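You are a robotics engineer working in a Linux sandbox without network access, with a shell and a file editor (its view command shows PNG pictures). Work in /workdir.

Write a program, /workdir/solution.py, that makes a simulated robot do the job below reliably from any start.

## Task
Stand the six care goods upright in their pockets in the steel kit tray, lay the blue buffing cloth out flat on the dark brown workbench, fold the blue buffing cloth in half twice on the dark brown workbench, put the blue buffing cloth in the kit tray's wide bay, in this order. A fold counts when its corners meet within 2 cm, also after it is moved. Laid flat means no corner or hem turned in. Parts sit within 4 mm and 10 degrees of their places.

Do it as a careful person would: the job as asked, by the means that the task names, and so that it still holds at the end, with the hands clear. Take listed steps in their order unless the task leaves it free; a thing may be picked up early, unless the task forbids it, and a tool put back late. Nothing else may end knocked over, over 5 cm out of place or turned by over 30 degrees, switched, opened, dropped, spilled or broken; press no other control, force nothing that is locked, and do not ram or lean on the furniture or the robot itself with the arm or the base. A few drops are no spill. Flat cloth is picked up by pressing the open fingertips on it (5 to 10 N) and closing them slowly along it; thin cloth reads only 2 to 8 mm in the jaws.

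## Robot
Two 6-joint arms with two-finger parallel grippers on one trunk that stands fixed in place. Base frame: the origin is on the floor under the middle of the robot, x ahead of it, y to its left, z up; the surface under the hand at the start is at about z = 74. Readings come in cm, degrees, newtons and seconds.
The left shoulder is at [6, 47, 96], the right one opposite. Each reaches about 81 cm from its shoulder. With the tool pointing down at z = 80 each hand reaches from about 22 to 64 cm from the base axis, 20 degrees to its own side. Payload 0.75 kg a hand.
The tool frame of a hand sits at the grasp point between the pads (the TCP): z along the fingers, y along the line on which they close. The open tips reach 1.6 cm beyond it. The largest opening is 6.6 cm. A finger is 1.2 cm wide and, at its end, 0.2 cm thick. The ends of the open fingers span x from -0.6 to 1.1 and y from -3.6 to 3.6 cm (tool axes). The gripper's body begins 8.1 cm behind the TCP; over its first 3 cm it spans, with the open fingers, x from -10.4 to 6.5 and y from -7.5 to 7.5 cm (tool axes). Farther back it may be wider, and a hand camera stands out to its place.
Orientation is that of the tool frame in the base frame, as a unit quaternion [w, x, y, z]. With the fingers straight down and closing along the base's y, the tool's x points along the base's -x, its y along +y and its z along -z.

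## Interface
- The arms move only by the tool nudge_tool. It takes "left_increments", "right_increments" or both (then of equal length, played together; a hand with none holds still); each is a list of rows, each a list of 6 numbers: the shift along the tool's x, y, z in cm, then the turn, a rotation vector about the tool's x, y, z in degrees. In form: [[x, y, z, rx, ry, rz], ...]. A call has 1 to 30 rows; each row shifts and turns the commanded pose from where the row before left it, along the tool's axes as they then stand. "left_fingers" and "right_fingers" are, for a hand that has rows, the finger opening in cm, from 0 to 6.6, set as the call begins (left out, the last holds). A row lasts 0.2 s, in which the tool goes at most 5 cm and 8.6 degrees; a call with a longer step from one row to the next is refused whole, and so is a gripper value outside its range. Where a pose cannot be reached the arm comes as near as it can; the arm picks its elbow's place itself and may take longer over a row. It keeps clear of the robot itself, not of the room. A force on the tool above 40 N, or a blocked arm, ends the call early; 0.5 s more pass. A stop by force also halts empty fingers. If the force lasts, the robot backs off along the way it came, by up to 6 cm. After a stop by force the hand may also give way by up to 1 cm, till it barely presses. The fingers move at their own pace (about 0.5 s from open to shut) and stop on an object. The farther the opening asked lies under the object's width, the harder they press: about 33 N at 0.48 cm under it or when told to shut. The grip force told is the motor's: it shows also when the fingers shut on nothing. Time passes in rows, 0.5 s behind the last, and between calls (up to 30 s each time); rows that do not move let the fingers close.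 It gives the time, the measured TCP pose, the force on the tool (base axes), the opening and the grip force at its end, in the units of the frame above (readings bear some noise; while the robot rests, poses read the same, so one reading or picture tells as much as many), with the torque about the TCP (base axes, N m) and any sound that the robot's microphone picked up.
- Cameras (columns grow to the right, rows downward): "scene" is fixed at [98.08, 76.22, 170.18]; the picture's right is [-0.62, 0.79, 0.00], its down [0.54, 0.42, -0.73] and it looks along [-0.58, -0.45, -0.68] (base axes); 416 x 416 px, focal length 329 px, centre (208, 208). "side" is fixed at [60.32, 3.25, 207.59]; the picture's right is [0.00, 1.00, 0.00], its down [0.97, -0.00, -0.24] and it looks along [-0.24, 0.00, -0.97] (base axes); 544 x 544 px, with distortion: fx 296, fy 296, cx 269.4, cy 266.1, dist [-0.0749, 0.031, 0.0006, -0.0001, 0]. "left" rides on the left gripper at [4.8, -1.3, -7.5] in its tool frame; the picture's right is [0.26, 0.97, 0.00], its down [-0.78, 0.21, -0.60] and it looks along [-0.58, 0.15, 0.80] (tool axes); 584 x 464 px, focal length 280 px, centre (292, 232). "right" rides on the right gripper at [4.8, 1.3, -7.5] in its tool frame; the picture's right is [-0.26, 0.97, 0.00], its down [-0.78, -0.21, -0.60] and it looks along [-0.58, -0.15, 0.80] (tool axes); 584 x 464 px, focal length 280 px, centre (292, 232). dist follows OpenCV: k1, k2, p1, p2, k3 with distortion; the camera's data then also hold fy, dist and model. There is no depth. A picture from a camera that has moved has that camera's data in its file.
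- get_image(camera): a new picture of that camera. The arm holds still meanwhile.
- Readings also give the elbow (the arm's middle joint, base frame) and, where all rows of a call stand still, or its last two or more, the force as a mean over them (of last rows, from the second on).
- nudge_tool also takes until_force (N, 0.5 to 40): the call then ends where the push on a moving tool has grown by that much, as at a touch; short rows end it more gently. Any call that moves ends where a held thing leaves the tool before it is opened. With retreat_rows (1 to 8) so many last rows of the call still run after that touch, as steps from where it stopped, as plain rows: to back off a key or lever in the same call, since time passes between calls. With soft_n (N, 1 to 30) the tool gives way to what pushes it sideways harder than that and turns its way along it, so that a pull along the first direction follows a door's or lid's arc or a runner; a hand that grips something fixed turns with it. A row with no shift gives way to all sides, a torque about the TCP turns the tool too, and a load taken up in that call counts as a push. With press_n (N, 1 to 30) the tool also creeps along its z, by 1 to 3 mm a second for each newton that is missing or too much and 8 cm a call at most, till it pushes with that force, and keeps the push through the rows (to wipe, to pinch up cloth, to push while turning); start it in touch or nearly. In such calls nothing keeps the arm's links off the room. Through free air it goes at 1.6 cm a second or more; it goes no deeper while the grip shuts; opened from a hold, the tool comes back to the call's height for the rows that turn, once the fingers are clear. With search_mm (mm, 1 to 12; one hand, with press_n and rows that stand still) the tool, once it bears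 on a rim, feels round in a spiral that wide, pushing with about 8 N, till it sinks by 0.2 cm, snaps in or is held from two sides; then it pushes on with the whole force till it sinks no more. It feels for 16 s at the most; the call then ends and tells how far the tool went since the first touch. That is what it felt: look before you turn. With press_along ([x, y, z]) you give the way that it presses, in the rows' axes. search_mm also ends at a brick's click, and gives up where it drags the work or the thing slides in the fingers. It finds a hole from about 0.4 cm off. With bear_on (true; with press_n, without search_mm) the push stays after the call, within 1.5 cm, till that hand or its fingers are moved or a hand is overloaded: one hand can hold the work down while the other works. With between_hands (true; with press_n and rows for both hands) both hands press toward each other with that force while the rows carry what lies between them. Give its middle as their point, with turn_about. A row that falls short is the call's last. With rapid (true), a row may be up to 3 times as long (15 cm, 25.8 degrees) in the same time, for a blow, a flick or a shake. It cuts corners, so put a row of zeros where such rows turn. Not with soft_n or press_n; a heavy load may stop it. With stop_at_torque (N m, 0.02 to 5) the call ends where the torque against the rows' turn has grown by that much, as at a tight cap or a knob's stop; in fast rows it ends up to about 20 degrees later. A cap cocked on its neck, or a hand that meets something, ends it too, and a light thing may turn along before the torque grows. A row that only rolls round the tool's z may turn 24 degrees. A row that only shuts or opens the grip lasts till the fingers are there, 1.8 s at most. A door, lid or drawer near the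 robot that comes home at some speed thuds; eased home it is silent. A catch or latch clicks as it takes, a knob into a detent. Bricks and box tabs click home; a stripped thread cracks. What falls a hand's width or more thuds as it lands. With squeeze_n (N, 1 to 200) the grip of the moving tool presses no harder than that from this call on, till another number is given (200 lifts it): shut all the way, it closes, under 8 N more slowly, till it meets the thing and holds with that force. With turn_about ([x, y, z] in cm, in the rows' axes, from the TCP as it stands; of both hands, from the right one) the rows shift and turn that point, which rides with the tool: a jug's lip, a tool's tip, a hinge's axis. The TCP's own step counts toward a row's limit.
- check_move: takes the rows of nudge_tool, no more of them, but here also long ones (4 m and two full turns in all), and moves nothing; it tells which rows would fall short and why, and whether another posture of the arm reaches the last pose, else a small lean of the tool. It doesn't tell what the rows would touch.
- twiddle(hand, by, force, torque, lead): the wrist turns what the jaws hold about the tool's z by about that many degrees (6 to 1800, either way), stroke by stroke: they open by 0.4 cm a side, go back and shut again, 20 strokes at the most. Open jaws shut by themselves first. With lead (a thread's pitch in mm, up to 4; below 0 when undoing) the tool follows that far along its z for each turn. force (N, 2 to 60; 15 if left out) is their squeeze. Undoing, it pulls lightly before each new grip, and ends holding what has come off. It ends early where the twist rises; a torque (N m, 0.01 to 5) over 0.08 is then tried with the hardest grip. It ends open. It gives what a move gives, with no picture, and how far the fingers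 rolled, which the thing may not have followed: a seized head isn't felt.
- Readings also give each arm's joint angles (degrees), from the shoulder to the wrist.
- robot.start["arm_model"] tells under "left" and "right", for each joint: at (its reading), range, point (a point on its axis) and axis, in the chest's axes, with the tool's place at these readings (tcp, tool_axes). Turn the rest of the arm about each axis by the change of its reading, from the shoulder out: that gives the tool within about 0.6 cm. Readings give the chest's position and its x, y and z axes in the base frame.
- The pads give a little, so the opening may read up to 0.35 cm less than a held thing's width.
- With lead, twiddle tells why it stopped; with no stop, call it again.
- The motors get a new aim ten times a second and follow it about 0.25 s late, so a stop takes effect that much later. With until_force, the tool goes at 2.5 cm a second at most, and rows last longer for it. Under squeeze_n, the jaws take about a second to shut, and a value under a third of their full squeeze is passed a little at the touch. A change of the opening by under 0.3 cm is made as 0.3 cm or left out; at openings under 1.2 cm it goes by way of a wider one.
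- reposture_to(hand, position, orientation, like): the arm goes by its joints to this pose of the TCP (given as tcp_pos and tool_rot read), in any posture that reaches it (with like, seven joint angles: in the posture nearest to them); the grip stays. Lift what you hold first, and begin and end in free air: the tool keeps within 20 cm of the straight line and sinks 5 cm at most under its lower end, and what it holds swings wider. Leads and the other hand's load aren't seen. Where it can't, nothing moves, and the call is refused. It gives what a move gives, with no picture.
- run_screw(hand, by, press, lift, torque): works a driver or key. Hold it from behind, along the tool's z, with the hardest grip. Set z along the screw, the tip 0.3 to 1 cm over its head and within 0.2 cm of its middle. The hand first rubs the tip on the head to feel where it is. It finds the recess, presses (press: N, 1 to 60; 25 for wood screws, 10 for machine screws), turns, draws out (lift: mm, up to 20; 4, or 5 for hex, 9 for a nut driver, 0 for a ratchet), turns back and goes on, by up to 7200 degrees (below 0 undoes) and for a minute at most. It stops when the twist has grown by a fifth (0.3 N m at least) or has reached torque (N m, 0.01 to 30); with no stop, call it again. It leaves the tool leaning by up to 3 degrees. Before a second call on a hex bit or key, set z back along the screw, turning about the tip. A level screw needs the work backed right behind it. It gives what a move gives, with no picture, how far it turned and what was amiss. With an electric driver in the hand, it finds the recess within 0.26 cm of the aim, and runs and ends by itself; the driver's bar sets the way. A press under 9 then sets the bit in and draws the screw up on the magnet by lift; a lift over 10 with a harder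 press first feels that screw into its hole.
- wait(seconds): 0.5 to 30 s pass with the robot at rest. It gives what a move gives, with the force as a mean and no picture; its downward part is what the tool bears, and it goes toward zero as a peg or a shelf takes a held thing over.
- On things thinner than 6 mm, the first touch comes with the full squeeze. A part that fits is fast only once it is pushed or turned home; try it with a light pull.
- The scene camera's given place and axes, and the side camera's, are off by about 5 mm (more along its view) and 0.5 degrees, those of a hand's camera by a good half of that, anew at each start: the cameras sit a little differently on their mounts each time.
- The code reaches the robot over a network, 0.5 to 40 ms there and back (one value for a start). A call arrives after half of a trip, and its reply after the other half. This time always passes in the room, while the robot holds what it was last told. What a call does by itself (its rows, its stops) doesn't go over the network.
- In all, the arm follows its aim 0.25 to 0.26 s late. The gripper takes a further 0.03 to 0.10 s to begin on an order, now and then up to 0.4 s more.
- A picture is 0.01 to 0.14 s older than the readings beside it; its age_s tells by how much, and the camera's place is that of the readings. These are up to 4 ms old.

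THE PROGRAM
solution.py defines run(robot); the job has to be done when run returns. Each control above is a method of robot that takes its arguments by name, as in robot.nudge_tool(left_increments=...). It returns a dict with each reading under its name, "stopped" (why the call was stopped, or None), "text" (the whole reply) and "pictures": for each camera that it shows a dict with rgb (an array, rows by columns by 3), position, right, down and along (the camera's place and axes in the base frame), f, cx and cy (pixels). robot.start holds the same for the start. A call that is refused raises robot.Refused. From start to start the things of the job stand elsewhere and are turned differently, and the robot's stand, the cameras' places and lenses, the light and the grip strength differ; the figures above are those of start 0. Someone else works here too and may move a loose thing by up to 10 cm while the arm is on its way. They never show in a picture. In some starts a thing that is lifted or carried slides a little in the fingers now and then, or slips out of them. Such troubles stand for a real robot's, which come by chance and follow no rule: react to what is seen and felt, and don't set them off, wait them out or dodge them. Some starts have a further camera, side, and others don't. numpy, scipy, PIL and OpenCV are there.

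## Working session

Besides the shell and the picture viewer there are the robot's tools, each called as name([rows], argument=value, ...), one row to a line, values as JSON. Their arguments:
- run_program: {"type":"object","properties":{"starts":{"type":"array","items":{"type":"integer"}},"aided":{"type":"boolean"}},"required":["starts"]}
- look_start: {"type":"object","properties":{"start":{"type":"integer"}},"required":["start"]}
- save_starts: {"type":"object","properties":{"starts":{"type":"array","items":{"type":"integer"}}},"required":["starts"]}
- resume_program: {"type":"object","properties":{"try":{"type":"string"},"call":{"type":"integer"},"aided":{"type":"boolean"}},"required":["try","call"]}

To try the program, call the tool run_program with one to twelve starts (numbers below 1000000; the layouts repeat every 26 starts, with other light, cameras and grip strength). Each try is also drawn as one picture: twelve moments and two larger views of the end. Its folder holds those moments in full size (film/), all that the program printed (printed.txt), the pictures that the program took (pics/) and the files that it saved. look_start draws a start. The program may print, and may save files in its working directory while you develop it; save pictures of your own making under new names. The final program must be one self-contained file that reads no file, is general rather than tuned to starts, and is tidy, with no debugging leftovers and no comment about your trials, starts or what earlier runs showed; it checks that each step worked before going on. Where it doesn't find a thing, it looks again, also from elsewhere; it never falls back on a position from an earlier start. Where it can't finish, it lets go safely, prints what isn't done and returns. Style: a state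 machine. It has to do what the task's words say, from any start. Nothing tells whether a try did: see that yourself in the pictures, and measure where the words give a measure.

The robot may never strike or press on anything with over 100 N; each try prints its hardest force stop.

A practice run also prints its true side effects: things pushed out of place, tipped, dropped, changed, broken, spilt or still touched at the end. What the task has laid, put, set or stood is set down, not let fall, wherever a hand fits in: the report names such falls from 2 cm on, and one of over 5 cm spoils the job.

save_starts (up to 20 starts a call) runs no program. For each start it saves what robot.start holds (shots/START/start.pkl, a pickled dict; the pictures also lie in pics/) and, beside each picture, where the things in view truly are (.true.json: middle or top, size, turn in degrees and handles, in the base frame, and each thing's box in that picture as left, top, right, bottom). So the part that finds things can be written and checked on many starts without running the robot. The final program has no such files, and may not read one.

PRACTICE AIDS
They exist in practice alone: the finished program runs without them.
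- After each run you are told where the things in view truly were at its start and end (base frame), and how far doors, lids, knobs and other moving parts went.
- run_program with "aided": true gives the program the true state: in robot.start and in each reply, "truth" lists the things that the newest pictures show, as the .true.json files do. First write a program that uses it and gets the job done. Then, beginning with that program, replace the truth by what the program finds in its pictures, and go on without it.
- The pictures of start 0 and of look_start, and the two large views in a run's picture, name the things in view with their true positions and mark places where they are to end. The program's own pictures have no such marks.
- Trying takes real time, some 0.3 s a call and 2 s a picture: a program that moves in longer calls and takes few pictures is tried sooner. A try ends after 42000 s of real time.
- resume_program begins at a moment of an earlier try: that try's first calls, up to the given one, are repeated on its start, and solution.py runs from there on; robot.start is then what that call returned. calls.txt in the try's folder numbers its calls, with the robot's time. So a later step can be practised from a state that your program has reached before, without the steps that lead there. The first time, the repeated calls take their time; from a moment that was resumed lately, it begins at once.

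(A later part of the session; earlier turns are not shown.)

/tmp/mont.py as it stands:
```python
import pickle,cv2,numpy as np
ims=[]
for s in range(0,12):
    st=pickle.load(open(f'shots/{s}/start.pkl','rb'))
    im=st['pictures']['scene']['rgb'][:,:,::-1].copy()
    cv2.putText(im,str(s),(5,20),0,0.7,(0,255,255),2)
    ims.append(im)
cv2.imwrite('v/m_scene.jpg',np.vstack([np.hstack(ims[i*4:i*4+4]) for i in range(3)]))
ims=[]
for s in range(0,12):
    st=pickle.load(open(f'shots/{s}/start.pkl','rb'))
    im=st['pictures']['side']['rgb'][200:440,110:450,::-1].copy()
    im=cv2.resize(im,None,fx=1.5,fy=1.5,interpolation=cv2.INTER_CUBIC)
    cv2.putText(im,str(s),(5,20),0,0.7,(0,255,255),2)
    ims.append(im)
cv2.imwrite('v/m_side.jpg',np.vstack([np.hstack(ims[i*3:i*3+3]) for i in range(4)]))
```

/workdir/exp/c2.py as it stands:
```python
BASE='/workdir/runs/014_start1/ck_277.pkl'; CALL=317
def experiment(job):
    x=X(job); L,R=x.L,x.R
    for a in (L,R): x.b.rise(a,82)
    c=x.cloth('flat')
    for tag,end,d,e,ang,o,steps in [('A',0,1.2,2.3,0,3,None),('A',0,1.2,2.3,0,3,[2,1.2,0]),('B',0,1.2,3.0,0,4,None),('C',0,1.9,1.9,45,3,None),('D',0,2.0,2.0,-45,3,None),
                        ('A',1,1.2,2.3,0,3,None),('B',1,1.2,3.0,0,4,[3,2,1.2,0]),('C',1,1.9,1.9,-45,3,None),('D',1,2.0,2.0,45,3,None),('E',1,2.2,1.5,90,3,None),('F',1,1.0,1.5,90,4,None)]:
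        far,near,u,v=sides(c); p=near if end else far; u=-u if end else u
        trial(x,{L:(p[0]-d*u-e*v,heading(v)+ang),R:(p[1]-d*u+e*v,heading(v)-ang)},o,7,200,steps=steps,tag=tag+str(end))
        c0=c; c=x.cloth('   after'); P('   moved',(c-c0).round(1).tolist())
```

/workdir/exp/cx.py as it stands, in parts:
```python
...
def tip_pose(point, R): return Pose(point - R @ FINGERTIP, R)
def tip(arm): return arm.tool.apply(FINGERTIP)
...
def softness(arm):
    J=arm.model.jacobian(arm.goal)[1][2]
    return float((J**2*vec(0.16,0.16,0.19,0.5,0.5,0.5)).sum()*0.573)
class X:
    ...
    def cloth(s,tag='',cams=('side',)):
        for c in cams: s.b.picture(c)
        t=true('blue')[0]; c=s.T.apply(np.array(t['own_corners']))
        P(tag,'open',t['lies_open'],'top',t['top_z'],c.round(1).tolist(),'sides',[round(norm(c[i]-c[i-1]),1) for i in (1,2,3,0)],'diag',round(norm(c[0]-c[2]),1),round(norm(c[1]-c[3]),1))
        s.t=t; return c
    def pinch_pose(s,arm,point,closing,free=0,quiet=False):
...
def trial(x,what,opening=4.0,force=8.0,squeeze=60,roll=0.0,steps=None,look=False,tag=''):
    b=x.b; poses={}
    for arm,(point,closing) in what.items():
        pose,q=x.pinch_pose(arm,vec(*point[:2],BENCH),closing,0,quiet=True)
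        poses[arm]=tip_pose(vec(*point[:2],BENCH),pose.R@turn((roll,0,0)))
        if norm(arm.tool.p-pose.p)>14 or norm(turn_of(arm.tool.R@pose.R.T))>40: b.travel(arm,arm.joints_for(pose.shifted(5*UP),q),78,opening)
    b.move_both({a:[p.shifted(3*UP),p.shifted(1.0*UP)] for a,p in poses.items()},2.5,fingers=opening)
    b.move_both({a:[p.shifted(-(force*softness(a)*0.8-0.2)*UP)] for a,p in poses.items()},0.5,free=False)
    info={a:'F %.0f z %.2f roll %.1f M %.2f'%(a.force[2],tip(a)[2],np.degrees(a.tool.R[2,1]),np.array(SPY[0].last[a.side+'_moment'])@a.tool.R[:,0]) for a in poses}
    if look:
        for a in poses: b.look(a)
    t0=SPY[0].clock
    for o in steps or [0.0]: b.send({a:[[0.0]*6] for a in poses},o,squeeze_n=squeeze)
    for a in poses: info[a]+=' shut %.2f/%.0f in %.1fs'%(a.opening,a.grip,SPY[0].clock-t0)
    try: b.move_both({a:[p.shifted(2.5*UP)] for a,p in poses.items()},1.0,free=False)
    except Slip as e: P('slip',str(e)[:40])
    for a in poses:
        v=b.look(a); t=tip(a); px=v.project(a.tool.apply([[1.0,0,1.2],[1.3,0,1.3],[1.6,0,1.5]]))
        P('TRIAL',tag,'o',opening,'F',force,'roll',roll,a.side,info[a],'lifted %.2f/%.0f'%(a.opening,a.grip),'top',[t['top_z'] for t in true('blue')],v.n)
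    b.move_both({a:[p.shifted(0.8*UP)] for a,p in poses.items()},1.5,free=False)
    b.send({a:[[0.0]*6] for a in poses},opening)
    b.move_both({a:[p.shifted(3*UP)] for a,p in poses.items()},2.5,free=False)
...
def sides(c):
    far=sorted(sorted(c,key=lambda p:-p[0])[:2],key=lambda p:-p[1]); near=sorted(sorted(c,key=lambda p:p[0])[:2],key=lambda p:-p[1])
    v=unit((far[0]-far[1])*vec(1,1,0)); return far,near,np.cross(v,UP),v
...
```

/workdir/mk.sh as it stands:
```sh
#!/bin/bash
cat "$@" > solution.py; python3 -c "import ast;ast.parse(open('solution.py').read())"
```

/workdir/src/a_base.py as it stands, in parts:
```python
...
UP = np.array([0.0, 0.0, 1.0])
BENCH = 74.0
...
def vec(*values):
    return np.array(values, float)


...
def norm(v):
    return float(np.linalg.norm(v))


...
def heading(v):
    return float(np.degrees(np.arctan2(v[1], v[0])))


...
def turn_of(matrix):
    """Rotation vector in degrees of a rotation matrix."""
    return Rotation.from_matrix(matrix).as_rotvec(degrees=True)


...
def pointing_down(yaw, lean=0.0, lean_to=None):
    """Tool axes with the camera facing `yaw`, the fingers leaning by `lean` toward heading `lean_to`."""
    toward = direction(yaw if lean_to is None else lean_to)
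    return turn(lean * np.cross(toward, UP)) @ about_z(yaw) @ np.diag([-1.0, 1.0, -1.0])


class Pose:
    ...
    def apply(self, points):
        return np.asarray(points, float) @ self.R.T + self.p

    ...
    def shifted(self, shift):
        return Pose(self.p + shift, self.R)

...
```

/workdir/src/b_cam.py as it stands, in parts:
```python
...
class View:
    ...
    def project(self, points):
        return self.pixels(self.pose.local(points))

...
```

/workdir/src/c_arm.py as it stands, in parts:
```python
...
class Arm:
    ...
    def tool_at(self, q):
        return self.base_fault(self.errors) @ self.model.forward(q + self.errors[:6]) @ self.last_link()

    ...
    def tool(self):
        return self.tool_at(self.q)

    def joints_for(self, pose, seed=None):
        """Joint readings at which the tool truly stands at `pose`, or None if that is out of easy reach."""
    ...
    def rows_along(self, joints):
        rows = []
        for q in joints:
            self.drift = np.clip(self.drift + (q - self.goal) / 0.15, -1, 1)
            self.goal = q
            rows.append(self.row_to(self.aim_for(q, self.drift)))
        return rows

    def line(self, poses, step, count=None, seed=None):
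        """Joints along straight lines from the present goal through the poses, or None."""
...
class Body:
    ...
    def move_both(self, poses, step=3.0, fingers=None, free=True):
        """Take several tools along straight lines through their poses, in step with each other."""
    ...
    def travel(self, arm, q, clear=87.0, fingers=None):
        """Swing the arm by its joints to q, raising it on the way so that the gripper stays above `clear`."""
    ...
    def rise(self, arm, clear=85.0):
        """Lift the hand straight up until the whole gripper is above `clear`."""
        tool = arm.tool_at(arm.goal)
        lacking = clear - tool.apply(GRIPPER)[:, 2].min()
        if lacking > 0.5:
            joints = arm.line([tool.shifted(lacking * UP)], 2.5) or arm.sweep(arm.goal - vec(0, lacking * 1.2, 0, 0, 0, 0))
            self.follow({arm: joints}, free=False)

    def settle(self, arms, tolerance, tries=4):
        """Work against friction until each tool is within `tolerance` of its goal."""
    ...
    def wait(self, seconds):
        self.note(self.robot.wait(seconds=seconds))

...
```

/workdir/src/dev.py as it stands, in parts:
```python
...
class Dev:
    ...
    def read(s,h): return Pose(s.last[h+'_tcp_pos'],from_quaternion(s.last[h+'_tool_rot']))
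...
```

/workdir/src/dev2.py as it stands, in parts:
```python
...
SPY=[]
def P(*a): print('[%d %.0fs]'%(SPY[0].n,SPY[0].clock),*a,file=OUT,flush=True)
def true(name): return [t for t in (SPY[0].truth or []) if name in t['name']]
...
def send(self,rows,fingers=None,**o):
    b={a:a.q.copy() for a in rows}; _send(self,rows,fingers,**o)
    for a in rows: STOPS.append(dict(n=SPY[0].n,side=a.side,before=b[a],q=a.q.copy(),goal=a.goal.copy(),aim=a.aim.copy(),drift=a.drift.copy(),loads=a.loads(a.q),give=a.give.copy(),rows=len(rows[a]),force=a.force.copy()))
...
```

```bash
cd /workdir && ls runs | tail -12 && cat runs/020_start1/out.txt | cut -c1-260 | tail -40; ls runs/020_start1 runs/018_start1; cat runs/018_start1/out.txt | cut -c1-240 | tail -60
```

```text
014_start24
014_start4
014_start5
014_start6
014_start8
014_start9
015_start1
016_start1
017_start1
018_start1
019_start1
020_start1
[277 417s] REVIVED /workdir/runs/014_start1/ck_277.pkl 31.48 finish
[320 418s] gauge [-0.36 -0.27  0.  ]
[321 418s] flat open 0.98 top 75.0 [[57.0, -22.6, 74.1], [27.8, -24.5, 74.1], [25.7, 14.2, 74.1], [54.3, 16.5, 74.1]] sides [29.3, 38.8, 28.7, 39.2] diag 48.3 48.8
[328 435s] TRIAL A0 o 3 F 7 roll 0.0 left F 8 z 74.15 roll -0.5 M -0.12 shut 0.27/4 in 5.5s lifted 0.15/33 top [77.9] 328
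[329 435s] TRIAL A0 o 3 F 7 roll 0.0 right F 10 z 74.24 roll -0.1 M -0.07 shut 0.00/3 in 5.5s lifted 0.00/0 top [77.9] 329
[333 438s]    after open 0.99 top 75.2 [[57.6, -21.3, 74.1], [28.5, -24.5, 74.1], [25.5, 14.4, 74.1], [53.8, 17.6, 74.1]] sides [29.3, 39.0, 28.5, 39.1] diag 48.0 49.1
[333 438s]    moved [[0.6, 1.3, 0.0], [0.7, 0.0, 0.0], [-0.2, 0.2, 0.0], [-0.5, 1.1, 0.0]]
[336 441s] STOPPED nudge_tool stopped in row 1 (right hand): the held thing left the tool; the commanded pose is now the measured one
[338 444s] Traceback (most recent call last):
  File "solution.py", line 2024, in run
    try: main(robot)
         ~~~~^^^^^^^
  File "solution.py", line 2131, in main
    job,state=revive(); experiment(job)
                        ~~~~~~~~~~^^^^^
  File "solution.py", line 2171, in experiment
    trial(x,{L:(p[0]-d*u-e*v,heading(v)+ang),R:(p[1]-d*u+e*v,heading(v)-ang)},o,7,200,steps=steps,tag=tag+str(end))
    ~~~~~^^^^^^^^^^^^^^^^^^^^^^^^^^^^^^^^^^^^^^^^^^^^^^^^^^^^^^^^^^^^^^^^^^^^^^^^^^^^^^^^^^^^^^^^^^^^^^^^^^^^^^^^^^
  File "solution.py", line 2120, in trial
    for o in steps or [0.0]: b.send({a:[[0.0]*6] for a in poses},o,squeeze_n=squeeze)
                             ~~~~~~^^^^^^^^^^^^^^^^^^^^^^^^^^^^^^^^^^^^^^^^^^^^^^^^^^
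  File "solution.py", line 1973, in send
    b={a:a.q.copy() for a in rows}; _send(self,rows,fingers,**o)
                                    ~~~~~^^^^^^^^^^^^^^^^^^^^^^^
  File "solution.py", line 615, in send
    raise Slip(stopped)
<run_path>.Slip: stopped in row 1 (right hand): the held thing left the tool; the commanded pose is now the measured one

[338 444s] real 63.30337333679199
runs/018_start1:
calls.txt
film
film.png
log.pkl
out.txt
pics
printed.txt
solution.py

runs/020_start1:
calls.txt
film
film.png
log.pkl
out.txt
pics
printed.txt
solution.py
[288 368s]   lifted left [39.69  0.47 76.3 ] [ 1.   0.4 -0.4] 0.21 33.0
[288 368s]   lifted right [ 55.59 -12.88  75.97] [ 0.7  0.1 -1.7] 0.11 33.0
[289 373s]   at ('left', [42.0, 10.0, 101.8], [0.0, 0.0, -0.2], [0.2, -0.5, -1.1], 0.21, 33.5) ('right', [42.1, -20.1, 101.7], [0.1, -0.1, -0.3], [2.9, 2.1, 0.6], 0.1, 32.9)
[290 375s]   at ('left', [57.6, 13.2, 98.8], [-0.4, -0.3, -0.2], [-1.2, -0.1, -1.0], 0.21, 33.2) ('right', [58.0, -27.0, 99.1], [-0.0, 0.5, 0.1], [-4.4, 0.0, -0.6], 0.1, 33.4)
[292 381s]   at ('left', [33.8, 12.6, 75.3], [-0.2, -0.1, 0.1], [0.5, -0.5, 0.6], 0.21, 33.1) ('right', [33.9, -26.9, 75.1], [-0.1, -0.2, -0.1], [0.6, -0.2, 0.6], 0.1, 33.2)
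[293 381s] laid open 0.46 top 78.0 [[45.5, -10.2, 74.1], [34.1, -26.7, 76.6], [50.9, 5.1, 74.1], [31.9, 11.6, 74.1]] sides [20.2, 36.1, 20.1, 25.7] diag 16.2 38.4
[297 385s] released open 0.5 top 77.1 [[45.6, -10.2, 74.1], [33.6, -27.5, 76.2], [51.1, 5.1, 74.1], [31.7, 10.8, 74.1]] sides [21.2, 37.1, 20.2, 25.2] diag 16.3 38.4
[297 385s]   pinch pose left [49.51  3.97 74.  ] yaw 16 lean 16.0
[298 389s]   pinch pose right [ 33.83 -26.28  74.  ] yaw 81 lean 0.0
[302 393s]   pressed left [49.85  3.5  74.34] [-3.6  4.   6.9]
[302 393s]   pressed right [ 34.06 -26.11  74.13] [-2.  -2.  10.5]
[303 394s]   shut left [50.01  3.37 74.34] [-0.9  0.7  5.5] 0.2 32.7
[303 394s]   shut right [ 34.08 -26.    74.11] [-3.7 -1.2 10.3] 0.15 33.0
[304 396s]   lifted left [49.1   4.17 75.81] [ 0.8 -0.5  0. ] 0.2 32.8
[304 396s]   lifted right [ 34.   -26.03  76.47] [-1.4 -0.9 -1.9] 0.15 33.1
[305 400s]   at ('left', [42.0, 7.0, 106.1], [-0.0, -0.0, 0.1], [-0.5, 0.4, -1.5], 0.2, 33.2) ('right', [42.1, -20.8, 106.0], [0.1, 0.2, 0.0], [-2.0, -2.2, -1.7], 0.15, 32.3)
[306 400s] up open 0.14 top 107.0 [[43.5, -21.6, 78.1], [42.3, -22.9, 107.0], [42.0, 5.5, 106.7], [43.3, 15.2, 81.6]] sides [29.0, 28.4, 26.9, 37.0] diag 39.4 45.8
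[307 402s]   at ('left', [44.8, 8.4, 105.8], [-0.2, -0.1, -0.2], [-0.9, 0.7, 0.7], 0.2, 33.4) ('right', [45.0, -22.3, 105.7], [-0.0, 0.2, -0.3], [3.1, 3.0, 1.6], 0.15, 33.0)
[308 403s]   at ('left', [44.8, 9.0, 105.7], [-0.2, -0.3, -0.3], [1.3, -3.3, 0.3], 0.2, 33.0) ('right', [45.0, -23.0, 105.8], [-0.0, 0.3, -0.2], [3.1, 3.6, 1.3], 0.15, 32.7)
[309 404s]   at ('left', [44.4, 9.3, 105.6], [-0.6, -0.7, -0.4], [1.8, -4.1, 0.3], 0.2, 33.7) ('right', [44.6, -23.2, 105.8], [-0.4, 0.8, -0.2], [2.7, 5.6, 0.9], 0.15, 32.9)
[310 406s]   at ('left', [64.7, 9.0, 105.0], [-0.3, -0.3, 0.0], [-3.8, 2.2, -0.8], 0.2, 33.4) ('right', [64.9, -22.9, 105.2], [-0.1, 0.4, 0.2], [-3.8, -0.2, -2.2], 0.15, 33.3)
[312 414s]   at ('left', [28.9, 8.5, 75.2], [-0.1, 0.1, -0.0], [0.9, 0.1, 0.6], 0.2, 33.1) ('right', [28.9, -22.6, 75.1], [-0.1, -0.2, -0.1], [0.7, -0.3, 0.0], 0.15, 32.9)
[313 414s] laid open 0.92 top 76.3 [[57.2, -22.7, 74.1], [28.8, -24.5, 76.2], [29.0, 6.8, 75.3], [54.4, 16.5, 74.1]] sides [28.5, 31.3, 27.2, 39.3] diag 40.8 48.4
[317 417s] round2 open 0.98 top 75.0 [[57.0, -22.6, 74.1], [27.8, -24.5, 74.1], [25.7, 14.2, 74.1], [54.3, 16.5, 74.1]] sides [29.3, 38.8, 28.7, 39.2] diag 48.3 48.8
[317 417s]   pinch pose left [53.72 13.88 74.  ] yaw 4 lean 0.0
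[318 420s]   pinch pose right [ 56.06 -20.03  74.  ] yaw 4 lean 0.0
[321 427s]   adjust [('left', np.float64(11.6), 0.125, np.float64(74.15)), ('right', np.float64(12.3), 0.121, np.float64(74.23))]
[322 428s]   adjust [('left', np.float64(1.3), 0.125, np.float64(74.2)), ('right', np.float64(5.6), 0.121, np.float64(74.24))]
[323 429s]   pressed left [54.13 13.65 74.18] [-4.4  3.4 10.8]
[324 429s]   pressed right [ 56.36 -20.11  74.24] [-2.4 -0.3  7.5]
[326 434s]   shut left [54.29 13.58 74.15] [ 0.1  0.1 10.2] 0.17 33.2
[326 434s]   shut right [ 56.34 -19.89  74.26] [-4.3 -2.1  7.3] 0.03 2.8
[327 437s] STOPPED nudge_tool stopped in row 5 (right hand): the held thing left the tool; the commanded pose is now the measured one
[329 438s] Traceback (most recent call last):
  File "solution.py", line 2019, in run
    try: main(robot)
         ~~~~^^^^^^^
  File "solution.py", line 2103, in main
    job,state=revive(); experiment(job)
                        ~~~~~~~~~~^^^^^
  File "solution.py", line 2148, in experiment
    x.pinch({L:(far[0]-d*u-e*v,heading(v),0),R:(far[1]-d*u+e*v,heading(v),0)},opening=4.0)
    ~~~~~~~^^^^^^^^^^^^^^^^^^^^^^^^^^^^^^^^^^^^^^^^^^^^^^^^^^^^^^^^^^^^^^^^^^^^^^^^^^^^^^^
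  File "solution.py", line 2083, in pinch
    b.move_both({a:[p.shifted(2.5*UP)] for a,p in poses.items()},0.8,free=False)
    ~~~~~~~~~~~^^^^^^^^^^^^^^^^^^^^^^^^^^^^^^^^^^^^^^^^^^^^^^^^^^^^^^^^^^^^^^^^^
  File "solution.py", line 642, in move_both
    self.follow({arm: path[1:] for arm, path in joints.items()}, fingers, free)
    ~~~~~~~~~~~^^^^^^^^^^^^^^^^^^^^^^^^^^^^^^^^^^^^^^^^^^^^^^^^^^^^^^^^^^^^^^^^
  File "solution.py", line 620, in follow
    self.send({arm: arm.rows_along(path) for arm, path in joints.items()}, fingers)
    ~~~~~~~~~^^^^^^^^^^^^^^^^^^^^^^^^^^^^^^^^^^^^^^^^^^^^^^^^^^^^^^^^^^^^^^^^^^^^^^
  File "solution.py", line 1973, in send
    b={a:a.q.copy() for a in rows}; _send(self,rows,fingers,**o)
                                    ~~~~~^^^^^^^^^^^^^^^^^^^^^^^
  File "solution.py", line 615, in send
    raise Slip(stopped)
<run_path>.Slip: stopped in row 5 (right hand): the held thing left the tool; the commanded pose is now the measured one

[329 438s] real 260.8818633556366
```

```bash
cd /workdir && cat src/e_goods.py | head -80; ls runs/018_start1/pics | tail -40; cat runs/018_start1/printed.txt | head -40
```

```text
# ---------------------------------------------------------------- the goods

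PAD = vec(0.35, 0.0, 0.6)


def block_points(half_x, half_y, low, high, radius):
    """A box with rounded edges."""
    bulges = [unit(v) for v in box_points((0, 1), (0, 1), (0, 1))[1:]]
    core = vec(half_x, half_y, (high - low) / 2) - radius
    return np.array([signs * (core + radius * bulge) + (low + high) / 2 * UP
                     for signs in box_points((-1, 1), (-1, 1), (-1, 1)) for bulge in bulges])


def round_points(*rings):
    """A turned shape from (radius, height) rings."""
    return np.array([radius * direction(angle) + z * UP for radius, z in rings for angle in range(0, 360, 10)])


def solid_distances(points, half, round_about_z=False):
    """Signed distances from a box or cylinder about the origin."""
    beyond = np.abs(points) - half
    if round_about_z:
        beyond = np.column_stack([np.hypot(points[:, 0], points[:, 1]) - half[0], beyond[:, 2]])
    return np.linalg.norm(np.maximum(beyond, 0), axis=1) + np.minimum(beyond.max(1), 0)


class Kind:
    """A sort of good: convex coloured parts stacked along z from its foot."""

    def __init__(self, name, size, grips, symmetry, key, parts, squeeze=32):
        self.name, self.size, self.symmetry, self.key, self.parts = name, vec(*size), symmetry, key, parts
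        self.squeeze = squeeze
        self.grip, self.high_grip = grips
        self.points = np.vstack([points for _, points in parts])
        self.middle = size[2] / 2 * UP

    def postures(self, upright):
        """The ways it can rest on the bench."""
        if upright:
            return [about_z(yaw) for yaw in range(0, self.symmetry or 1, 15)]
        tips = [(0, 90, 0)] + [(90, 0, 0)] * (self.symmetry == 180) + [(180, 0, 0)] * (self.name in ("jar", "brush"))
        return [about_z(yaw) @ turn(tip) for tip in tips for yaw in range(0, 360, 20)]


KINDS = {kind.name: kind for kind in (
    Kind("brush", (5.6, 1.6, 5.0), (3.3, 3.4), 180, "cream",
         [("wood", block_points(2.8, 0.8, 0, 3.5, 0.25)), ("cream", block_points(2.55, 0.62, 3.5, 5.0, 0.02))]),
    Kind("block", (5.0, 2.8, 4.6), (3.4, 3.8), 180, "pink", [("pink", block_points(2.5, 1.4, 0, 4.6, 0.35))]),
    Kind("jar", (4.9, 4.9, 4.0), (3.35, 3.45), 0, "yellow",
         [("yellow", round_points((2.31, 0), (2.41, 0.1), (2.41, 2.9))), (None, round_points((2.45, 2.9), (2.45, 3.98))),
          ("yellow", round_points((2.0, 4.0)))]),
    Kind("bar", (2.2, 2.2, 6.2), (4.7, 5.3), 90, "green", [("green", block_points(1.1, 1.1, 0, 6.2, 0.2))]),
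    Kind("bottle", (3.2, 3.2, 8.8), (4.4, 5.6), 0, "red",
         [("white", round_points((1.3, 0), (1.51, 0.09), (1.6, 0.3), (1.6, 2.6))),
          ("red", round_points((1.6, 2.6), (1.6, 5.6))), ("white", round_points((1.6, 5.6), (1.6, 6.15), (0.8, 7.1))),
          ("red", round_points((1.07, 7.3), (1.07, 8.7), (0.97, 8.8)))], squeeze=22))}


class Thing:
    """One good at a pose; `pocket` is the number of the pocket that it stands in, `checked` once it was seen there."""

    def __init__(self, kind, pose, pocket=None, checked=False):
        self.kind, self.pose, self.pocket, self.checked = kind, pose, pocket, checked
        self.score = self.sharpness = 0.0

    @property
    def middle(self):
        return self.pose.apply(self.kind.middle)

    @property
    def points(self):
        return self.pose.apply(self.kind.points)

    @property
    def upright(self):
        return self.pose.R[2, 2] > 0.9

    def distances(self, points):
314_left.json
314_left.png
315_side.json
315_side.png
316_side.json
316_side.png
331_side.json
331_side.png
335_side.json
335_side.png
345_side.json
345_side.png
352_side.json
352_side.png
357_side.json
357_side.png
364_left.json
364_left.png
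365_right.json
365_right.png
EXC
```

```bash
cd /workdir && ls runs/020_start1/pics runs/019_start1/pics | grep png | tr '\n' ' '; cat mont.py; cat runs/019_start1/out.txt | cut -c1-200 | grep TRIAL | head -30
```

```text
358_side.png 361_side.png 362_side.png 369_left.png 370_right.png 379_left.png 380_right.png 388_left.png 389_right.png 398_left.png 399_right.png 409_left.png 410_right.png 418_left.png 419_right.png 428_left.png 429_right.png 437_left.png 438_right.png 447_left.png 448_right.png 452_side.png 359_side.png 362_side.png 363_side.png 370_left.png 371_right.png 375_side.png import sys,cv2,numpy as np,os
# mont.py out cols scale files...
out,cols,sc=sys.argv[1],int(sys.argv[2]),float(sys.argv[3])
fs=sys.argv[4:]
ims=[cv2.imread(f) for f in fs]
H=max(i.shape[0] for i in ims);W=max(i.shape[1] for i in ims)
t=[]
for f,i in zip(fs,ims):
    c=np.zeros((H,W,3),np.uint8);c[:i.shape[0],:i.shape[1]]=i
    c=cv2.resize(c,None,fx=sc,fy=sc,interpolation=cv2.INTER_AREA if sc<1 else cv2.INTER_CUBIC)
    cv2.putText(c,os.path.basename(f)[:-4],(4,14),0,0.45,(0,255,255),1);t.append(c)
while len(t)%cols:t.append(t[0]*0)
cv2.imwrite(out,np.vstack([np.hstack(t[i:i+cols]) for i in range(0,len(t),cols)]),[cv2.IMWRITE_JPEG_QUALITY,92])
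[328 435s] TRIAL inner o 4 F 8 roll 0 left F 7 z 74.15 roll -0.5 M -0.19 shut 0.24/7 in 5.5s lifted 0.22/6 top [77.7] 328
[329 435s] TRIAL inner o 4 F 8 roll 0 right F 12 z 74.20 roll 0.1 M 0.17 shut 0.25/6 in 5.5s lifted 0.22/5 top [77.8] 329
[337 442s] TRIAL inner o 4 F 8 roll 2 left F 9 z 74.21 roll -2.1 M -0.23 shut 0.00/22 in 0.9s lifted 0.00/22 top [77.6] 337
[338 442s] TRIAL inner o 4 F 8 roll 2 right F 12 z 74.22 roll -1.9 M -0.21 shut 0.20/33 in 0.9s lifted 0.20/34 top [77.6] 338
[346 454s] TRIAL inner o 4 F 8 roll -2 left F 8 z 74.19 roll 2.0 M 0.13 shut 0.25/5 in 5.5s lifted 0.25/6 top [77.8] 346
[347 454s] TRIAL inner o 4 F 8 roll -2 right F 14 z 74.26 roll 2.1 M 0.33 shut 0.20/33 in 5.5s lifted 0.20/33 top [77.8] 347
[355 461s] TRIAL inner o 4 F 8 roll 4 left F 11 z 74.32 roll -4.6 M -0.32 shut 0.21/33 in 0.9s lifted 0.21/33 top [77.7] 355
[356 461s] TRIAL inner o 4 F 8 roll 4 right F 12 z 74.27 roll -3.9 M -0.23 shut 0.20/33 in 0.9s lifted 0.20/33 top [77.7] 356
[366 474s] TRIAL inner o 4 F 8 roll -4 left F 8 z 74.28 roll 3.7 M 0.09 shut 0.20/33 in 5.5s lifted 0.20/33 top [77.4] 366
[367 474s] TRIAL inner o 4 F 8 roll -4 right F 14 z 74.30 roll 4.3 M 0.32 shut 0.29/5 in 5.5s lifted 0.00/26 top [77.4] 367
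[375 481s] TRIAL inner o 2.5 F 8 roll 0 left F 10 z 74.16 roll -0.2 M -0.16 shut 0.20/33 in 1.8s lifted 0.20/32 top [77.6] 375
[376 481s] TRIAL inner o 2.5 F 8 roll 0 right F 10 z 74.11 roll -0.0 M 0.13 shut 0.15/30 in 1.8s lifted 0.15/29 top [77.6] 376
[384 493s] TRIAL inner o 6 F 8 roll 0 left F 12 z 74.17 roll 0.0 M -0.36 shut 0.42/4 in 5.5s lifted 0.20/34 top [79.2] 384
[385 493s] TRIAL inner o 6 F 8 roll 0 right F 13 z 74.15 roll 0.1 M 0.37 shut 0.20/33 in 5.5s lifted 0.20/33 top [79.2] 385
[393 506s] TRIAL inner o 4 F 4 roll 0 left F 8 z 74.18 roll -0.2 M -0.21 shut 0.25/5 in 5.5s lifted 0.25/5 top [79.3] 393
[394 506s] TRIAL inner o 4 F 4 roll 0 right F 7 z 74.10 roll -0.2 M 0.11 shut 0.31/10 in 5.5s lifted 0.29/10 top [79.3] 394
[402 518s] TRIAL inner o 4 F 16 roll 0 left F 18 z 74.19 roll -0.3 M -0.46 shut 0.46/4 in 5.5s lifted 0.20/34 top [79.1] 402
[403 518s] TRIAL inner o 4 F 16 roll 0 right F 20 z 74.07 roll -0.0 M 0.44 shut 0.92/29 in 5.5s lifted 0.85/26 top [79.1] 403
```

```bash
cd /workdir && python3 mont.py v/a.jpg 3 0.9 runs/019_start1/pics/{369_left,370_right,379_left,437_left,438_right}.png runs/020_start1/pics/370_left.png
```

```text
(no output)
```

View /workdir/v/a.jpg

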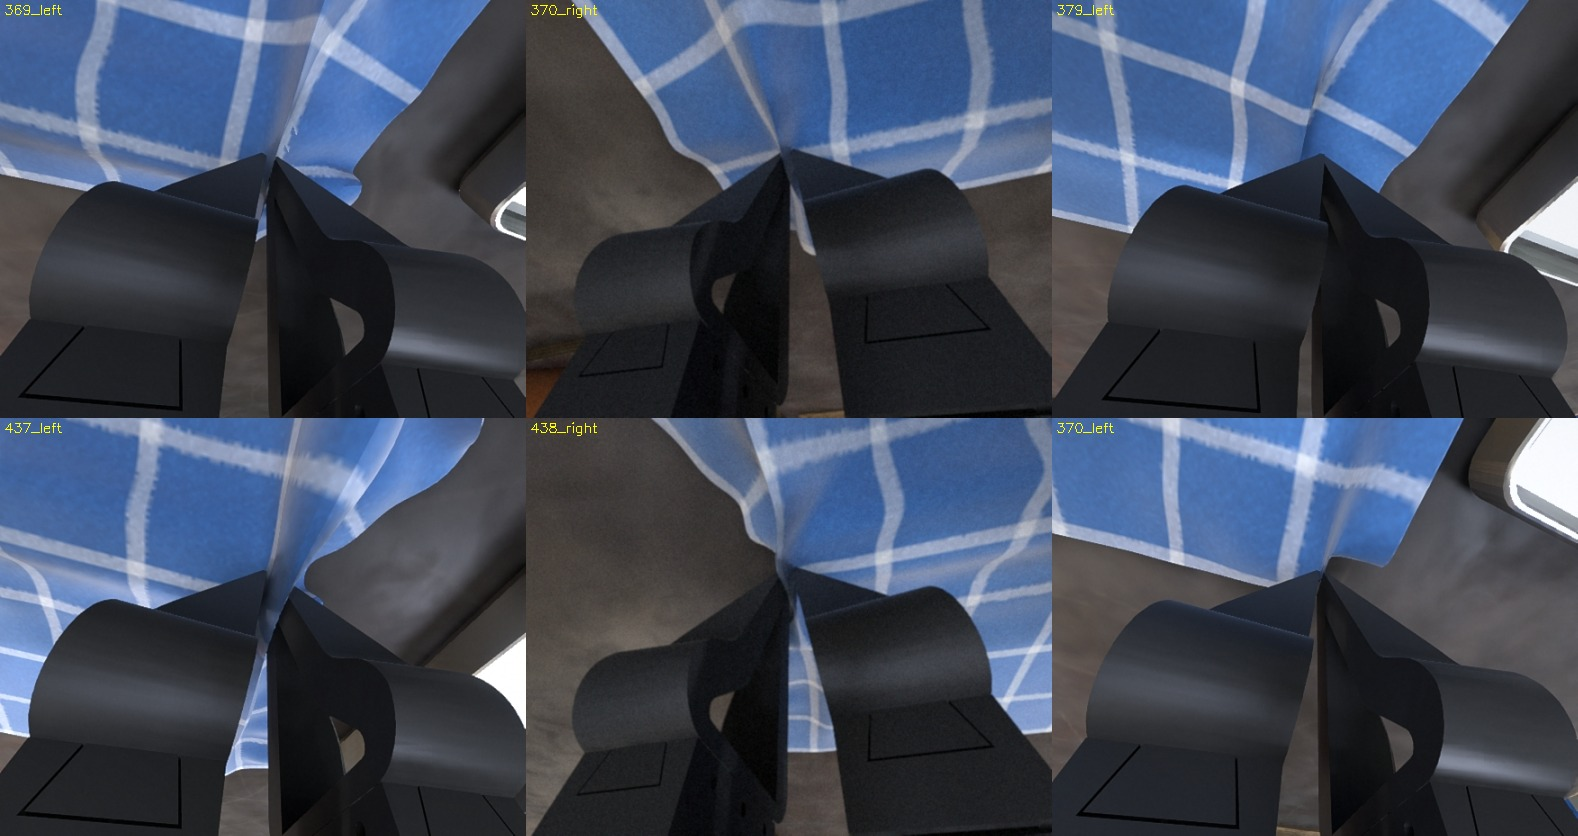

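```bash
cd /workdir && python3 - <<'E'
s=open('exp/cx.py').read()
s=s.replace("""    for o in steps or [0.0]: b.send({a:[[0.0]*6] for a in poses},o,squeeze_n=squeeze)
""","""    try:
        for o in steps or [0.0]: b.send({a:[[0.0]*6] for a in poses},o,squeeze_n=squeeze)
    except Slip as e: P('slip in closing',str(e)[:60])
""")
s=s.replace("""        v=b.look(a); t=tip(a); px=v.project(a.tool.apply([[1.0,0,1.2],[1.3,0,1.3],[1.6,0,1.5]]))
        P('TRIAL',tag,'o',opening,'F',force,'roll',roll,a.side,info[a],'lifted %.2f/%.0f'%(a.opening,a.grip),'top',[t['top_z'] for t in true('blue')],v.n)""",
"""        n=b.look(a).n if look else 0
        P('TRIAL',tag,'o',opening,a.side,info[a],'lifted %.2f/%.0f'%(a.opening,a.grip),n)""")
s=s.replace("""    b.move_both({a:[p.shifted(0.8*UP)] for a,p in poses.items()},1.5,free=False)
    b.send({a:[[0.0]*6] for a in poses},opening)""","""    try: b.move_both({a:[p.shifted(0.8*UP)] for a,p in poses.items()},1.5,free=False)
    except Slip as e: P('slip',str(e)[:40])
    b.send({a:[[0.0]*6] for a in poses},opening)""")
open('exp/cx.py','w').write(s)
open('exp/c2.py','w').write('''BASE='/workdir/runs/014_start1/ck_277.pkl'; CALL=317
def experiment(job):
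    x=X(job); L,R=x.L,x.R
    for a in (L,R): x.b.rise(a,82)
    c=x.cloth('flat')
    for tag,end,d,e,ang,o,look in [('B',0,1.2,3.0,0,4,1),('G',0,1.8,3.0,0,4,0),('H',0,1.2,3.6,0,5.5,0),('C',0,2.2,2.2,45,3,0),('D',0,2.2,2.2,-45,4,1),('E',0,2.8,1.3,90,4,0),
                        ('A',1,1.2,2.3,0,3,0),('B',1,1.2,3.0,0,4,1),('H',1,1.2,3.6,0,5.5,0),('C',1,2.2,2.2,-45,3,0),('D',1,2.2,2.2,45,4,0),('E',1,2.8,1.3,90,4,0),('F',1,1.0,1.5,90,4,1)]:
        far,near,u,v=sides(c); p=near if end else far; u=-u if end else u
        trial(x,{L:(p[0]-d*u-e*v,heading(v)+ang),R:(p[1]-d*u+e*v,heading(v)-ang)},o,7,200,tag=tag+str(end),look=look)
        c0=c; c=x.cloth('   after'); P('   moved',(c-c0).round(1).tolist())
''')
E
./mk.sh src/[a-h]_*.py src/dev2.py exp/cx.py exp/c2.py
```

```text
(no output)
```

resume_program(try="018_start1", call=317, aided=true)

```text
start 1: the program ran to its end; ended at 612 s after 144 calls; force stops 0; side effects: none; picture: runs/021_start1/film.png
truly, at the start (base frame, cm): steel kit tray middle [37.1, 32.0, 75.4], turned -91.0 degrees; polish bottle middle [59.5, 35.2, 78.4], turned -171.0 degrees; wax jar middle [62.9, 8.6, 76.0], turned -174.0 degrees; buffing bar middle [72.6, 32.4, 77.1], turned -46.0 degrees; buffing bar middle [60.2, 19.6, 77.1], turned 83.0 degrees; scouring block middle [75.7, 38.5, 76.3], turned 22.0 degrees; hand brush middle [60.2, 27.6, 76.5], turned -128.0 degrees; blue buffing cloth middle [47.2, -7.3, 76.7], its own corners [[48.4, -13.6, 74.2], [57.3, -13.3, 74.1], [50.3, -12.5, 79.3], [38.9, 1.7, 74.1]], 17% lying open; dark brown workbench top [60.0, -30.5, 74.0], turned -90.0 degrees; kit tray's wide bay top [37.0, 28.5, 74.4], turned -91.0 degrees
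truly, at the end (base frame, cm): steel kit tray middle [37.2, 31.9, 75.4], turned -92.0 degrees; polish bottle middle [28.0, 41.8, 78.8], turned -169.0 degrees; wax jar middle [33.4, 41.6, 76.4], turned -125.0 degrees; buffing bar middle [38.8, 43.3, 77.5], turned -92.0 degrees; buffing bar middle [38.7, 39.5, 77.5], turned 89.0 degrees; scouring block middle [42.9, 41.4, 76.7], turned 88.0 degrees; hand brush middle [47.3, 41.2, 76.9], turned -92.0 degrees; blue buffing cloth middle [39.2, -3.0, 74.2], its own corners [[53.3, -22.8, 74.1], [27.1, -22.0, 74.1], [25.8, 15.7, 76.9], [53.2, 16.5, 74.3]], 97% lying open; dark brown workbench top [60.0, -30.5, 74.0], turned -90.0 degrees; kit tray's wide bay top [37.1, 28.4, 74.4], turned -92.0 degrees; washer middle [70.8, -34.7, 76.0], turned -90.0 degrees; sleeve nut middle [72.8, -32.5, 76.3], turned 36.0 degrees
```

```bash
cd /workdir && grep -v 'after' runs/021_start1/out.txt | cut -c1-170
```

```text
[277 417s] REVIVED /workdir/runs/014_start1/ck_277.pkl 31.48 finish
[320 418s] gauge [-0.36 -0.27  0.  ]
[321 418s] flat open 0.98 top 75.0 [[57.0, -22.6, 74.1], [27.8, -24.5, 74.1], [25.7, 14.2, 74.1], [54.3, 16.5, 74.1]] sides [29.3, 38.8, 28.7, 39.2] diag 48.3 48.8
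[330 434s] TRIAL B0 o 4 left F 8 z 74.15 roll -0.6 M -0.12 shut 0.29/6 in 5.6s lifted 0.28/6 330
[331 434s] TRIAL B0 o 4 right F 11 z 74.25 roll -0.1 M -0.05 shut 0.00/4 in 5.6s lifted 0.00/0 331
[335 437s]    moved [[0.5, 1.0, 0.0], [0.8, 0.0, 0.0], [0.5, 0.4, 0.0], [0.8, 0.0, 0.0]]
[339 446s] TRIAL G0 o 4 left F 10 z 74.16 roll -0.4 M -0.21 shut 0.28/7 in 5.5s lifted 0.28/7 0
[339 446s] TRIAL G0 o 4 right F 8 z 74.24 roll 0.1 M 0.05 shut 0.29/7 in 5.5s lifted 0.28/6 0
[343 449s]    moved [[0.4, 0.6, 0.0], [0.5, 0.2, 0.0], [0.3, 0.3, 0.0], [0.6, -0.1, 0.0]]
[347 458s] TRIAL H0 o 5.5 left F 7 z 74.18 roll 0.0 M -0.11 shut 0.29/6 in 5.5s lifted 0.28/6 0
[347 458s] TRIAL H0 o 5.5 right F 11 z 74.30 roll 0.1 M -0.10 shut 0.22/27 in 5.5s lifted 0.22/27 0
[351 461s]    moved [[0.1, 0.6, 0.0], [0.2, -0.1, 0.0], [0.6, -0.1, 0.0], [0.6, -0.8, 0.0]]
[357 474s] STOPPED nudge_tool stopped in row 4 (left hand): the held thing left the tool; the commanded pose is now the measured one
[359 476s] slip stopped in row 4 (left hand): the held t
[359 476s] TRIAL C0 o 3 left F 8 z 74.16 roll -0.2 M -0.09 shut 0.00/26 in 5.5s lifted 0.00/26 0
[359 476s] TRIAL C0 o 3 right F 9 z 74.24 roll 0.1 M 0.08 shut 0.27/8 in 5.5s lifted 0.25/8 0
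[363 484s]    moved [[0.5, -1.1, 0.0], [0.5, 0.1, 0.0], [1.0, 0.4, 0.0], [1.1, 0.3, 0.0]]
[372 499s] TRIAL D0 o 4 left F 7 z 74.17 roll -0.1 M -0.07 shut 0.28/4 in 5.6s lifted 0.27/4 372
[373 499s] TRIAL D0 o 4 right F 9 z 74.25 roll -0.0 M 0.05 shut 0.25/7 in 5.6s lifted 0.20/5 373
[377 502s]    moved [[0.1, -0.4, 0.1], [0.5, 0.8, 0.0], [1.3, 0.3, 0.0], [0.1, -0.3, 0.0]]
[383 515s] TRIAL E0 o 4 left F 7 z 74.15 roll 0.4 M 0.19 shut 0.29/6 in 5.5s lifted 0.29/6 0
[383 515s] TRIAL E0 o 4 right F 9 z 74.22 roll -0.2 M 0.04 shut 0.28/6 in 5.5s lifted 0.28/6 0
[387 518s]    moved [[1.1, -0.3, -0.1], [1.1, 0.4, 0.0], [2.0, 0.9, 0.0], [-1.2, 0.0, 0.0]]
[393 529s] TRIAL A1 o 3 left F 9 z 74.22 roll -0.0 M -0.13 shut 0.64/26 in 1.4s lifted 0.22/12 0
[393 529s] TRIAL A1 o 3 right F 10 z 74.05 roll -0.2 M 0.01 shut 0.85/31 in 1.4s lifted 0.20/9 0
[397 532s]    moved [[-0.4, -0.4, 0.0], [-0.3, 0.8, 0.0], [-0.8, -1.2, 0.0], [2.5, 0.8, 0.0]]
[404 540s] TRIAL B1 o 4 left F 10 z 74.21 roll -0.0 M -0.10 shut 0.22/12 in 5.7s lifted 0.22/12 404
[405 540s] TRIAL B1 o 4 right F 9 z 74.07 roll -0.3 M -0.00 shut 0.28/9 in 5.7s lifted 0.28/9 405
[409 544s]    moved [[-0.9, -0.1, 0.0], [0.1, 1.2, 0.0], [-1.5, -0.1, 0.0], [-0.9, 0.1, 0.1]]
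[413 552s] TRIAL H1 o 5.5 left F 11 z 74.20 roll 0.2 M -0.04 shut 0.25/24 in 5.5s lifted 0.25/24 0
[413 552s] TRIAL H1 o 5.5 right F 12 z 74.06 roll -0.2 M 0.06 shut 0.69/4 in 5.5s lifted 0.22/32 0
[417 555s]    moved [[-1.5, 0.6, 0.0], [-0.7, 1.9, 0.0], [-0.9, -0.2, 0.0], [-1.2, 0.7, 0.0]]
[423 568s] TRIAL C1 o 3 left F 11 z 74.20 roll 0.1 M 0.01 shut 0.22/33 in 5.5s lifted 0.21/33 0
[423 568s] TRIAL C1 o 3 right F 9 z 74.07 roll -0.1 M 0.07 shut 0.00/4 in 5.5s lifted 0.00/0 0
[427 570s]    moved [[-0.4, -0.1, 0.0], [-1.1, -1.5, 0.1], [-0.3, 1.8, 0.0], [-0.5, 0.0, 0.0]]
[433 585s] STOPPED nudge_tool stopped in row 3 (left hand): the held thing left the tool; the commanded pose is now the measured one
[435 587s] slip stopped in row 3 (left hand): the held t
[435 587s] TRIAL D1 o 4 left F 14 z 74.21 roll -0.2 M 0.26 shut 0.00/26 in 5.5s lifted 0.00/26 0
[435 587s] TRIAL D1 o 4 right F 8 z 74.08 roll 0.1 M 0.02 shut 0.27/8 in 5.5s lifted 0.27/7 0
[439 589s]    moved [[-0.7, -0.7, 0.0], [-0.5, -0.4, -0.1], [-0.9, -0.4, 0.2], [-0.5, -1.0, 0.0]]
[445 602s] TRIAL E1 o 4 left F 13 z 74.22 roll -0.1 M 0.12 shut 0.27/13 in 5.6s lifted 0.27/13 0
[445 602s] TRIAL E1 o 4 right F 11 z 74.12 roll -0.1 M -0.21 shut 0.39/11 in 5.6s lifted 0.25/7 0
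[449 604s]    moved [[-1.7, -0.6, 0.0], [-0.6, -1.7, 0.6], [-0.7, -0.3, -0.2], [-1.2, -0.4, 0.0]]
[456 609s] TRIAL F1 o 4 left F 9 z 74.22 roll -0.1 M -0.14 shut 0.18/33 in 1.5s lifted 0.17/33 456
[457 609s] TRIAL F1 o 4 right F 8 z 74.08 roll -0.1 M 0.03 shut 0.88/31 in 1.5s lifted 0.84/30 457
[461 612s]    moved [[-1.2, 0.4, 0.0], [-1.6, 0.5, -0.6], [-0.9, -0.6, 2.8], [-1.7, 0.4, 0.1]]
[461 612s] real 590.3859548568726
```

```bash
cd /workdir
cat >> exp/cx.py <<'E'
def variant():
    L=open('/workdir/variants.txt').read().strip().split('\n'); open('/workdir/variants.txt','w').write('\n'.join(L[1:]+L[:1])); P('VARIANT',L[0]); return eval('dict(%s)'%L[0])
def press(x,poses,opening,force=7):
    b=x.b
    for arm,pose in poses.items():
        if norm(arm.tool.p-pose.p)>14 or norm(turn_of(arm.tool.R@pose.R.T))>40:
            b.rise(arm,80); b.travel(arm,arm.joints_for(pose.shifted(6*UP),np.zeros(6)),79,opening)
    b.move_both({a:[p.shifted(3*UP),p.shifted(1.0*UP)] for a,p in poses.items()},2.5,fingers=opening)
    b.settle(list(poses),0.25)
    b.move_both({a:[p.shifted(-(force*softness(a)*0.8-0.2)*UP)] for a,p in poses.items()},0.5,free=False)
    P('  pressed',*[(a.side,tip(a).round(1).tolist(),a.force.tolist()) for a in poses])
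def gather(x,shifts,opening,steps=(0.0,),**o):
    """close while shifting"""
    b=x.b; start={a:a.tool_at(a.goal) for a in shifts}; before=opening
    for s in steps:
        t0=SPY[0].clock; n=max(1,int(round((before-s)/0.8)))
        j={a:a.line([start[a].shifted(sh*(1-s/opening))],1,n) for a,sh in shifts.items()}
        try: b.send({a:a.rows_along(p) for a,p in j.items()},s,**o)
        except Slip as e: P('slip',str(e)[:60])
        P('  closing',s,'%.1fs'%(SPY[0].clock-t0),*[(a.side,a.opening,a.grip,a.force.tolist()) for a in shifts]); before=s
def state_of(x,arms,tag):
    P('  '+tag,*[(a.side,tip(a).round(1).tolist(),a.force.tolist(),a.opening,a.grip) for a in arms])
E
cat > exp/c3.py <<'E'
BASE='/workdir/runs/014_start1/ck_277.pkl'; CALL=317
def fold1(x,d=1.8,e=3.0,o=4.0,lean=0,height=8.5,steps=(0.0,),over=0.0,end=0.8,sq=None,look=True):
    L,R=x.L,x.R; b=x.b
    c=x.cloth('flat'); far,near,u,v=sides(c); yaw=heading(u); flat=lambda p:vec(*p[:2],BENCH)
    b.send({a:[[0.0]*6] for a in (L,R)},o,squeeze_n=200)
    sg={L:-1,R:1}; F={L:flat(far[0]),R:flat(far[1])}; N={L:flat(near[0]),R:flat(near[1])}
    press(x,{a:x.pinch_pose(a,F[a]-d*u+sg[a]*e*v,heading(v),0,True)[0] for a in sg},o)
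    gather(x,{a:sg[a]*v*o/2 for a in sg},o,steps,**(dict(squeeze_n=sq) if sq else {}))
    b.wait(0.5); state_of(x,sg,'shut'); P(SPY[0].last['text'][:300].replace('\n',' | ')) if 0 else 0
    poses={}
    for a in sg:
        A=F[a]-d*u+sg[a]*(e+o/2)*v; B=N[a]+(d-over)*u+sg[a]*(e+o/2)*v; l0=np.degrees(np.arcsin(a.tool_at(a.goal).R[:,2]@u))
        ts=np.linspace(0,np.pi,13)[1:]
        poses[a]=[tip_pose(A+(B-A)*(1-np.cos(t))/2+(height*np.sin(t)+end*t/np.pi)*UP,pointing_down(yaw,l0+(lean-l0)*t/np.pi)) for t in ts]
    b.move_both({a:p[:1] for a,p in poses.items()},1.0,free=False); state_of(x,sg,'lifted')
    b.move_both({a:p[1:6] for a,p in poses.items()},2.0,free=False); x.cloth('mid')
    if look: b.look(L); b.look(R)
    b.move_both({a:p[6:] for a,p in poses.items()},2.0,free=False); state_of(x,sg,'down'); x.cloth('down')
    if look: b.look(L); b.look(R)
    b.send({a:[[0.0]*6] for a in sg},o); x.cloth('open')
    if look: b.look(L); b.look(R)
    b.move_both({a:[a.tool_at(a.goal).shifted(2*UP-1.5*a.tool.R[:,2]),a.tool_at(a.goal).shifted(9*UP)] for a in sg},1.5,free=False)
    c1=x.cloth('folded'); P('RESULT',[((c1[i]-c1[j])).round(1).tolist() for i,j in ((0,1),(3,2))],'bottom moved',(c1-c)[[1,2]].round(1).tolist())
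    if look: b.look(L); b.look(R)
    return c1
def experiment(job):
    x=X(job); L,R=x.L,x.R
    for a in (L,R): x.b.rise(a,82)
    fold1(x,**variant())
E
cat > variants.txt <<'E'
lean=0
lean=35,steps=(3.0,2.0,1.3,0.0)
E
./mk.sh src/[a-h]_*.py src/dev2.py exp/cx.py exp/c3.py
```

```text
(no output)
```

resume_program(try="018_start1", call=317, aided=true)

```text
start 1: the program ran to its end; ended at 443 s after 30 calls; force stops 0; side effects: none; picture: runs/022_start1/film.png
truly, at the start (base frame, cm): steel kit tray middle [37.1, 32.0, 75.4], turned -91.0 degrees; polish bottle middle [59.5, 35.2, 78.4], turned -171.0 degrees; wax jar middle [62.9, 8.6, 76.0], turned -174.0 degrees; buffing bar middle [72.6, 32.4, 77.1], turned -46.0 degrees; buffing bar middle [60.2, 19.6, 77.1], turned 83.0 degrees; scouring block middle [75.7, 38.5, 76.3], turned 22.0 degrees; hand brush middle [60.2, 27.6, 76.5], turned -128.0 degrees; blue buffing cloth middle [47.2, -7.3, 76.7], its own corners [[48.4, -13.6, 74.2], [57.3, -13.3, 74.1], [50.3, -12.5, 79.3], [38.9, 1.7, 74.1]], 17% lying open; dark brown workbench top [60.0, -30.5, 74.0], turned -90.0 degrees; kit tray's wide bay top [37.0, 28.5, 74.4], turned -91.0 degrees
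truly, at the end (base frame, cm): steel kit tray middle [37.2, 31.9, 75.4], turned -92.0 degrees; polish bottle middle [28.0, 41.8, 78.8], turned -169.0 degrees; wax jar middle [33.4, 41.6, 76.4], turned -125.0 degrees; buffing bar middle [38.8, 43.3, 77.5], turned -92.0 degrees; buffing bar middle [38.7, 39.5, 77.5], turned 89.0 degrees; scouring block middle [42.9, 41.4, 76.7], turned 88.0 degrees; hand brush middle [47.3, 41.2, 76.9], turned -92.0 degrees; blue buffing cloth middle [32.2, -4.2, 74.4], its own corners [[30.6, -22.5, 74.4], [28.3, -24.3, 74.1], [25.9, 14.5, 74.1], [29.8, 13.0, 74.5]], 41% lying open; dark brown workbench top [60.0, -30.5, 74.0], turned -90.0 degrees; kit tray's wide bay top [37.1, 28.4, 74.4], turned -92.0 degrees; washer middle [70.8, -34.7, 76.0], turned -90.0 degrees
```

resume_program(try="018_start1", call=317, aided=true)

```text
start 1: the program ran to its end; ended at 445 s after 33 calls; force stops 0; side effects: ck cloth is still touched; picture: runs/023_start1/film.png
truly, at the start (base frame, cm): steel kit tray middle [37.1, 32.0, 75.4], turned -91.0 degrees; polish bottle middle [59.5, 35.2, 78.4], turned -171.0 degrees; wax jar middle [62.9, 8.6, 76.0], turned -174.0 degrees; buffing bar middle [72.6, 32.4, 77.1], turned -46.0 degrees; buffing bar middle [60.2, 19.6, 77.1], turned 83.0 degrees; scouring block middle [75.7, 38.5, 76.3], turned 22.0 degrees; hand brush middle [60.2, 27.6, 76.5], turned -128.0 degrees; blue buffing cloth middle [47.2, -7.3, 76.7], its own corners [[48.4, -13.6, 74.2], [57.3, -13.3, 74.1], [50.3, -12.5, 79.3], [38.9, 1.7, 74.1]], 17% lying open; dark brown workbench top [60.0, -30.5, 74.0], turned -90.0 degrees; kit tray's wide bay top [37.0, 28.5, 74.4], turned -91.0 degrees
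truly, at the end (base frame, cm): steel kit tray middle [37.2, 31.9, 75.4], turned -92.0 degrees; polish bottle middle [28.0, 41.8, 78.8], turned -169.0 degrees; wax jar middle [33.4, 41.6, 76.4], turned -125.0 degrees; buffing bar middle [38.8, 43.3, 77.5], turned -92.0 degrees; buffing bar middle [38.7, 39.5, 77.5], turned 89.0 degrees; scouring block middle [42.9, 41.4, 76.7], turned 88.0 degrees; hand brush middle [47.3, 41.2, 76.9], turned -92.0 degrees; blue buffing cloth middle [33.6, -4.4, 74.6], its own corners [[30.3, -23.2, 74.4], [28.5, -24.2, 74.1], [26.9, 14.8, 74.1], [30.9, 12.1, 74.4]], 41% lying open; dark brown workbench top [60.0, -30.5, 74.0], turned -90.0 degrees; kit tray's wide bay top [37.1, 28.4, 74.4], turned -92.0 degrees; washer middle [70.8, -34.7, 76.0], turned -90.0 degrees
```

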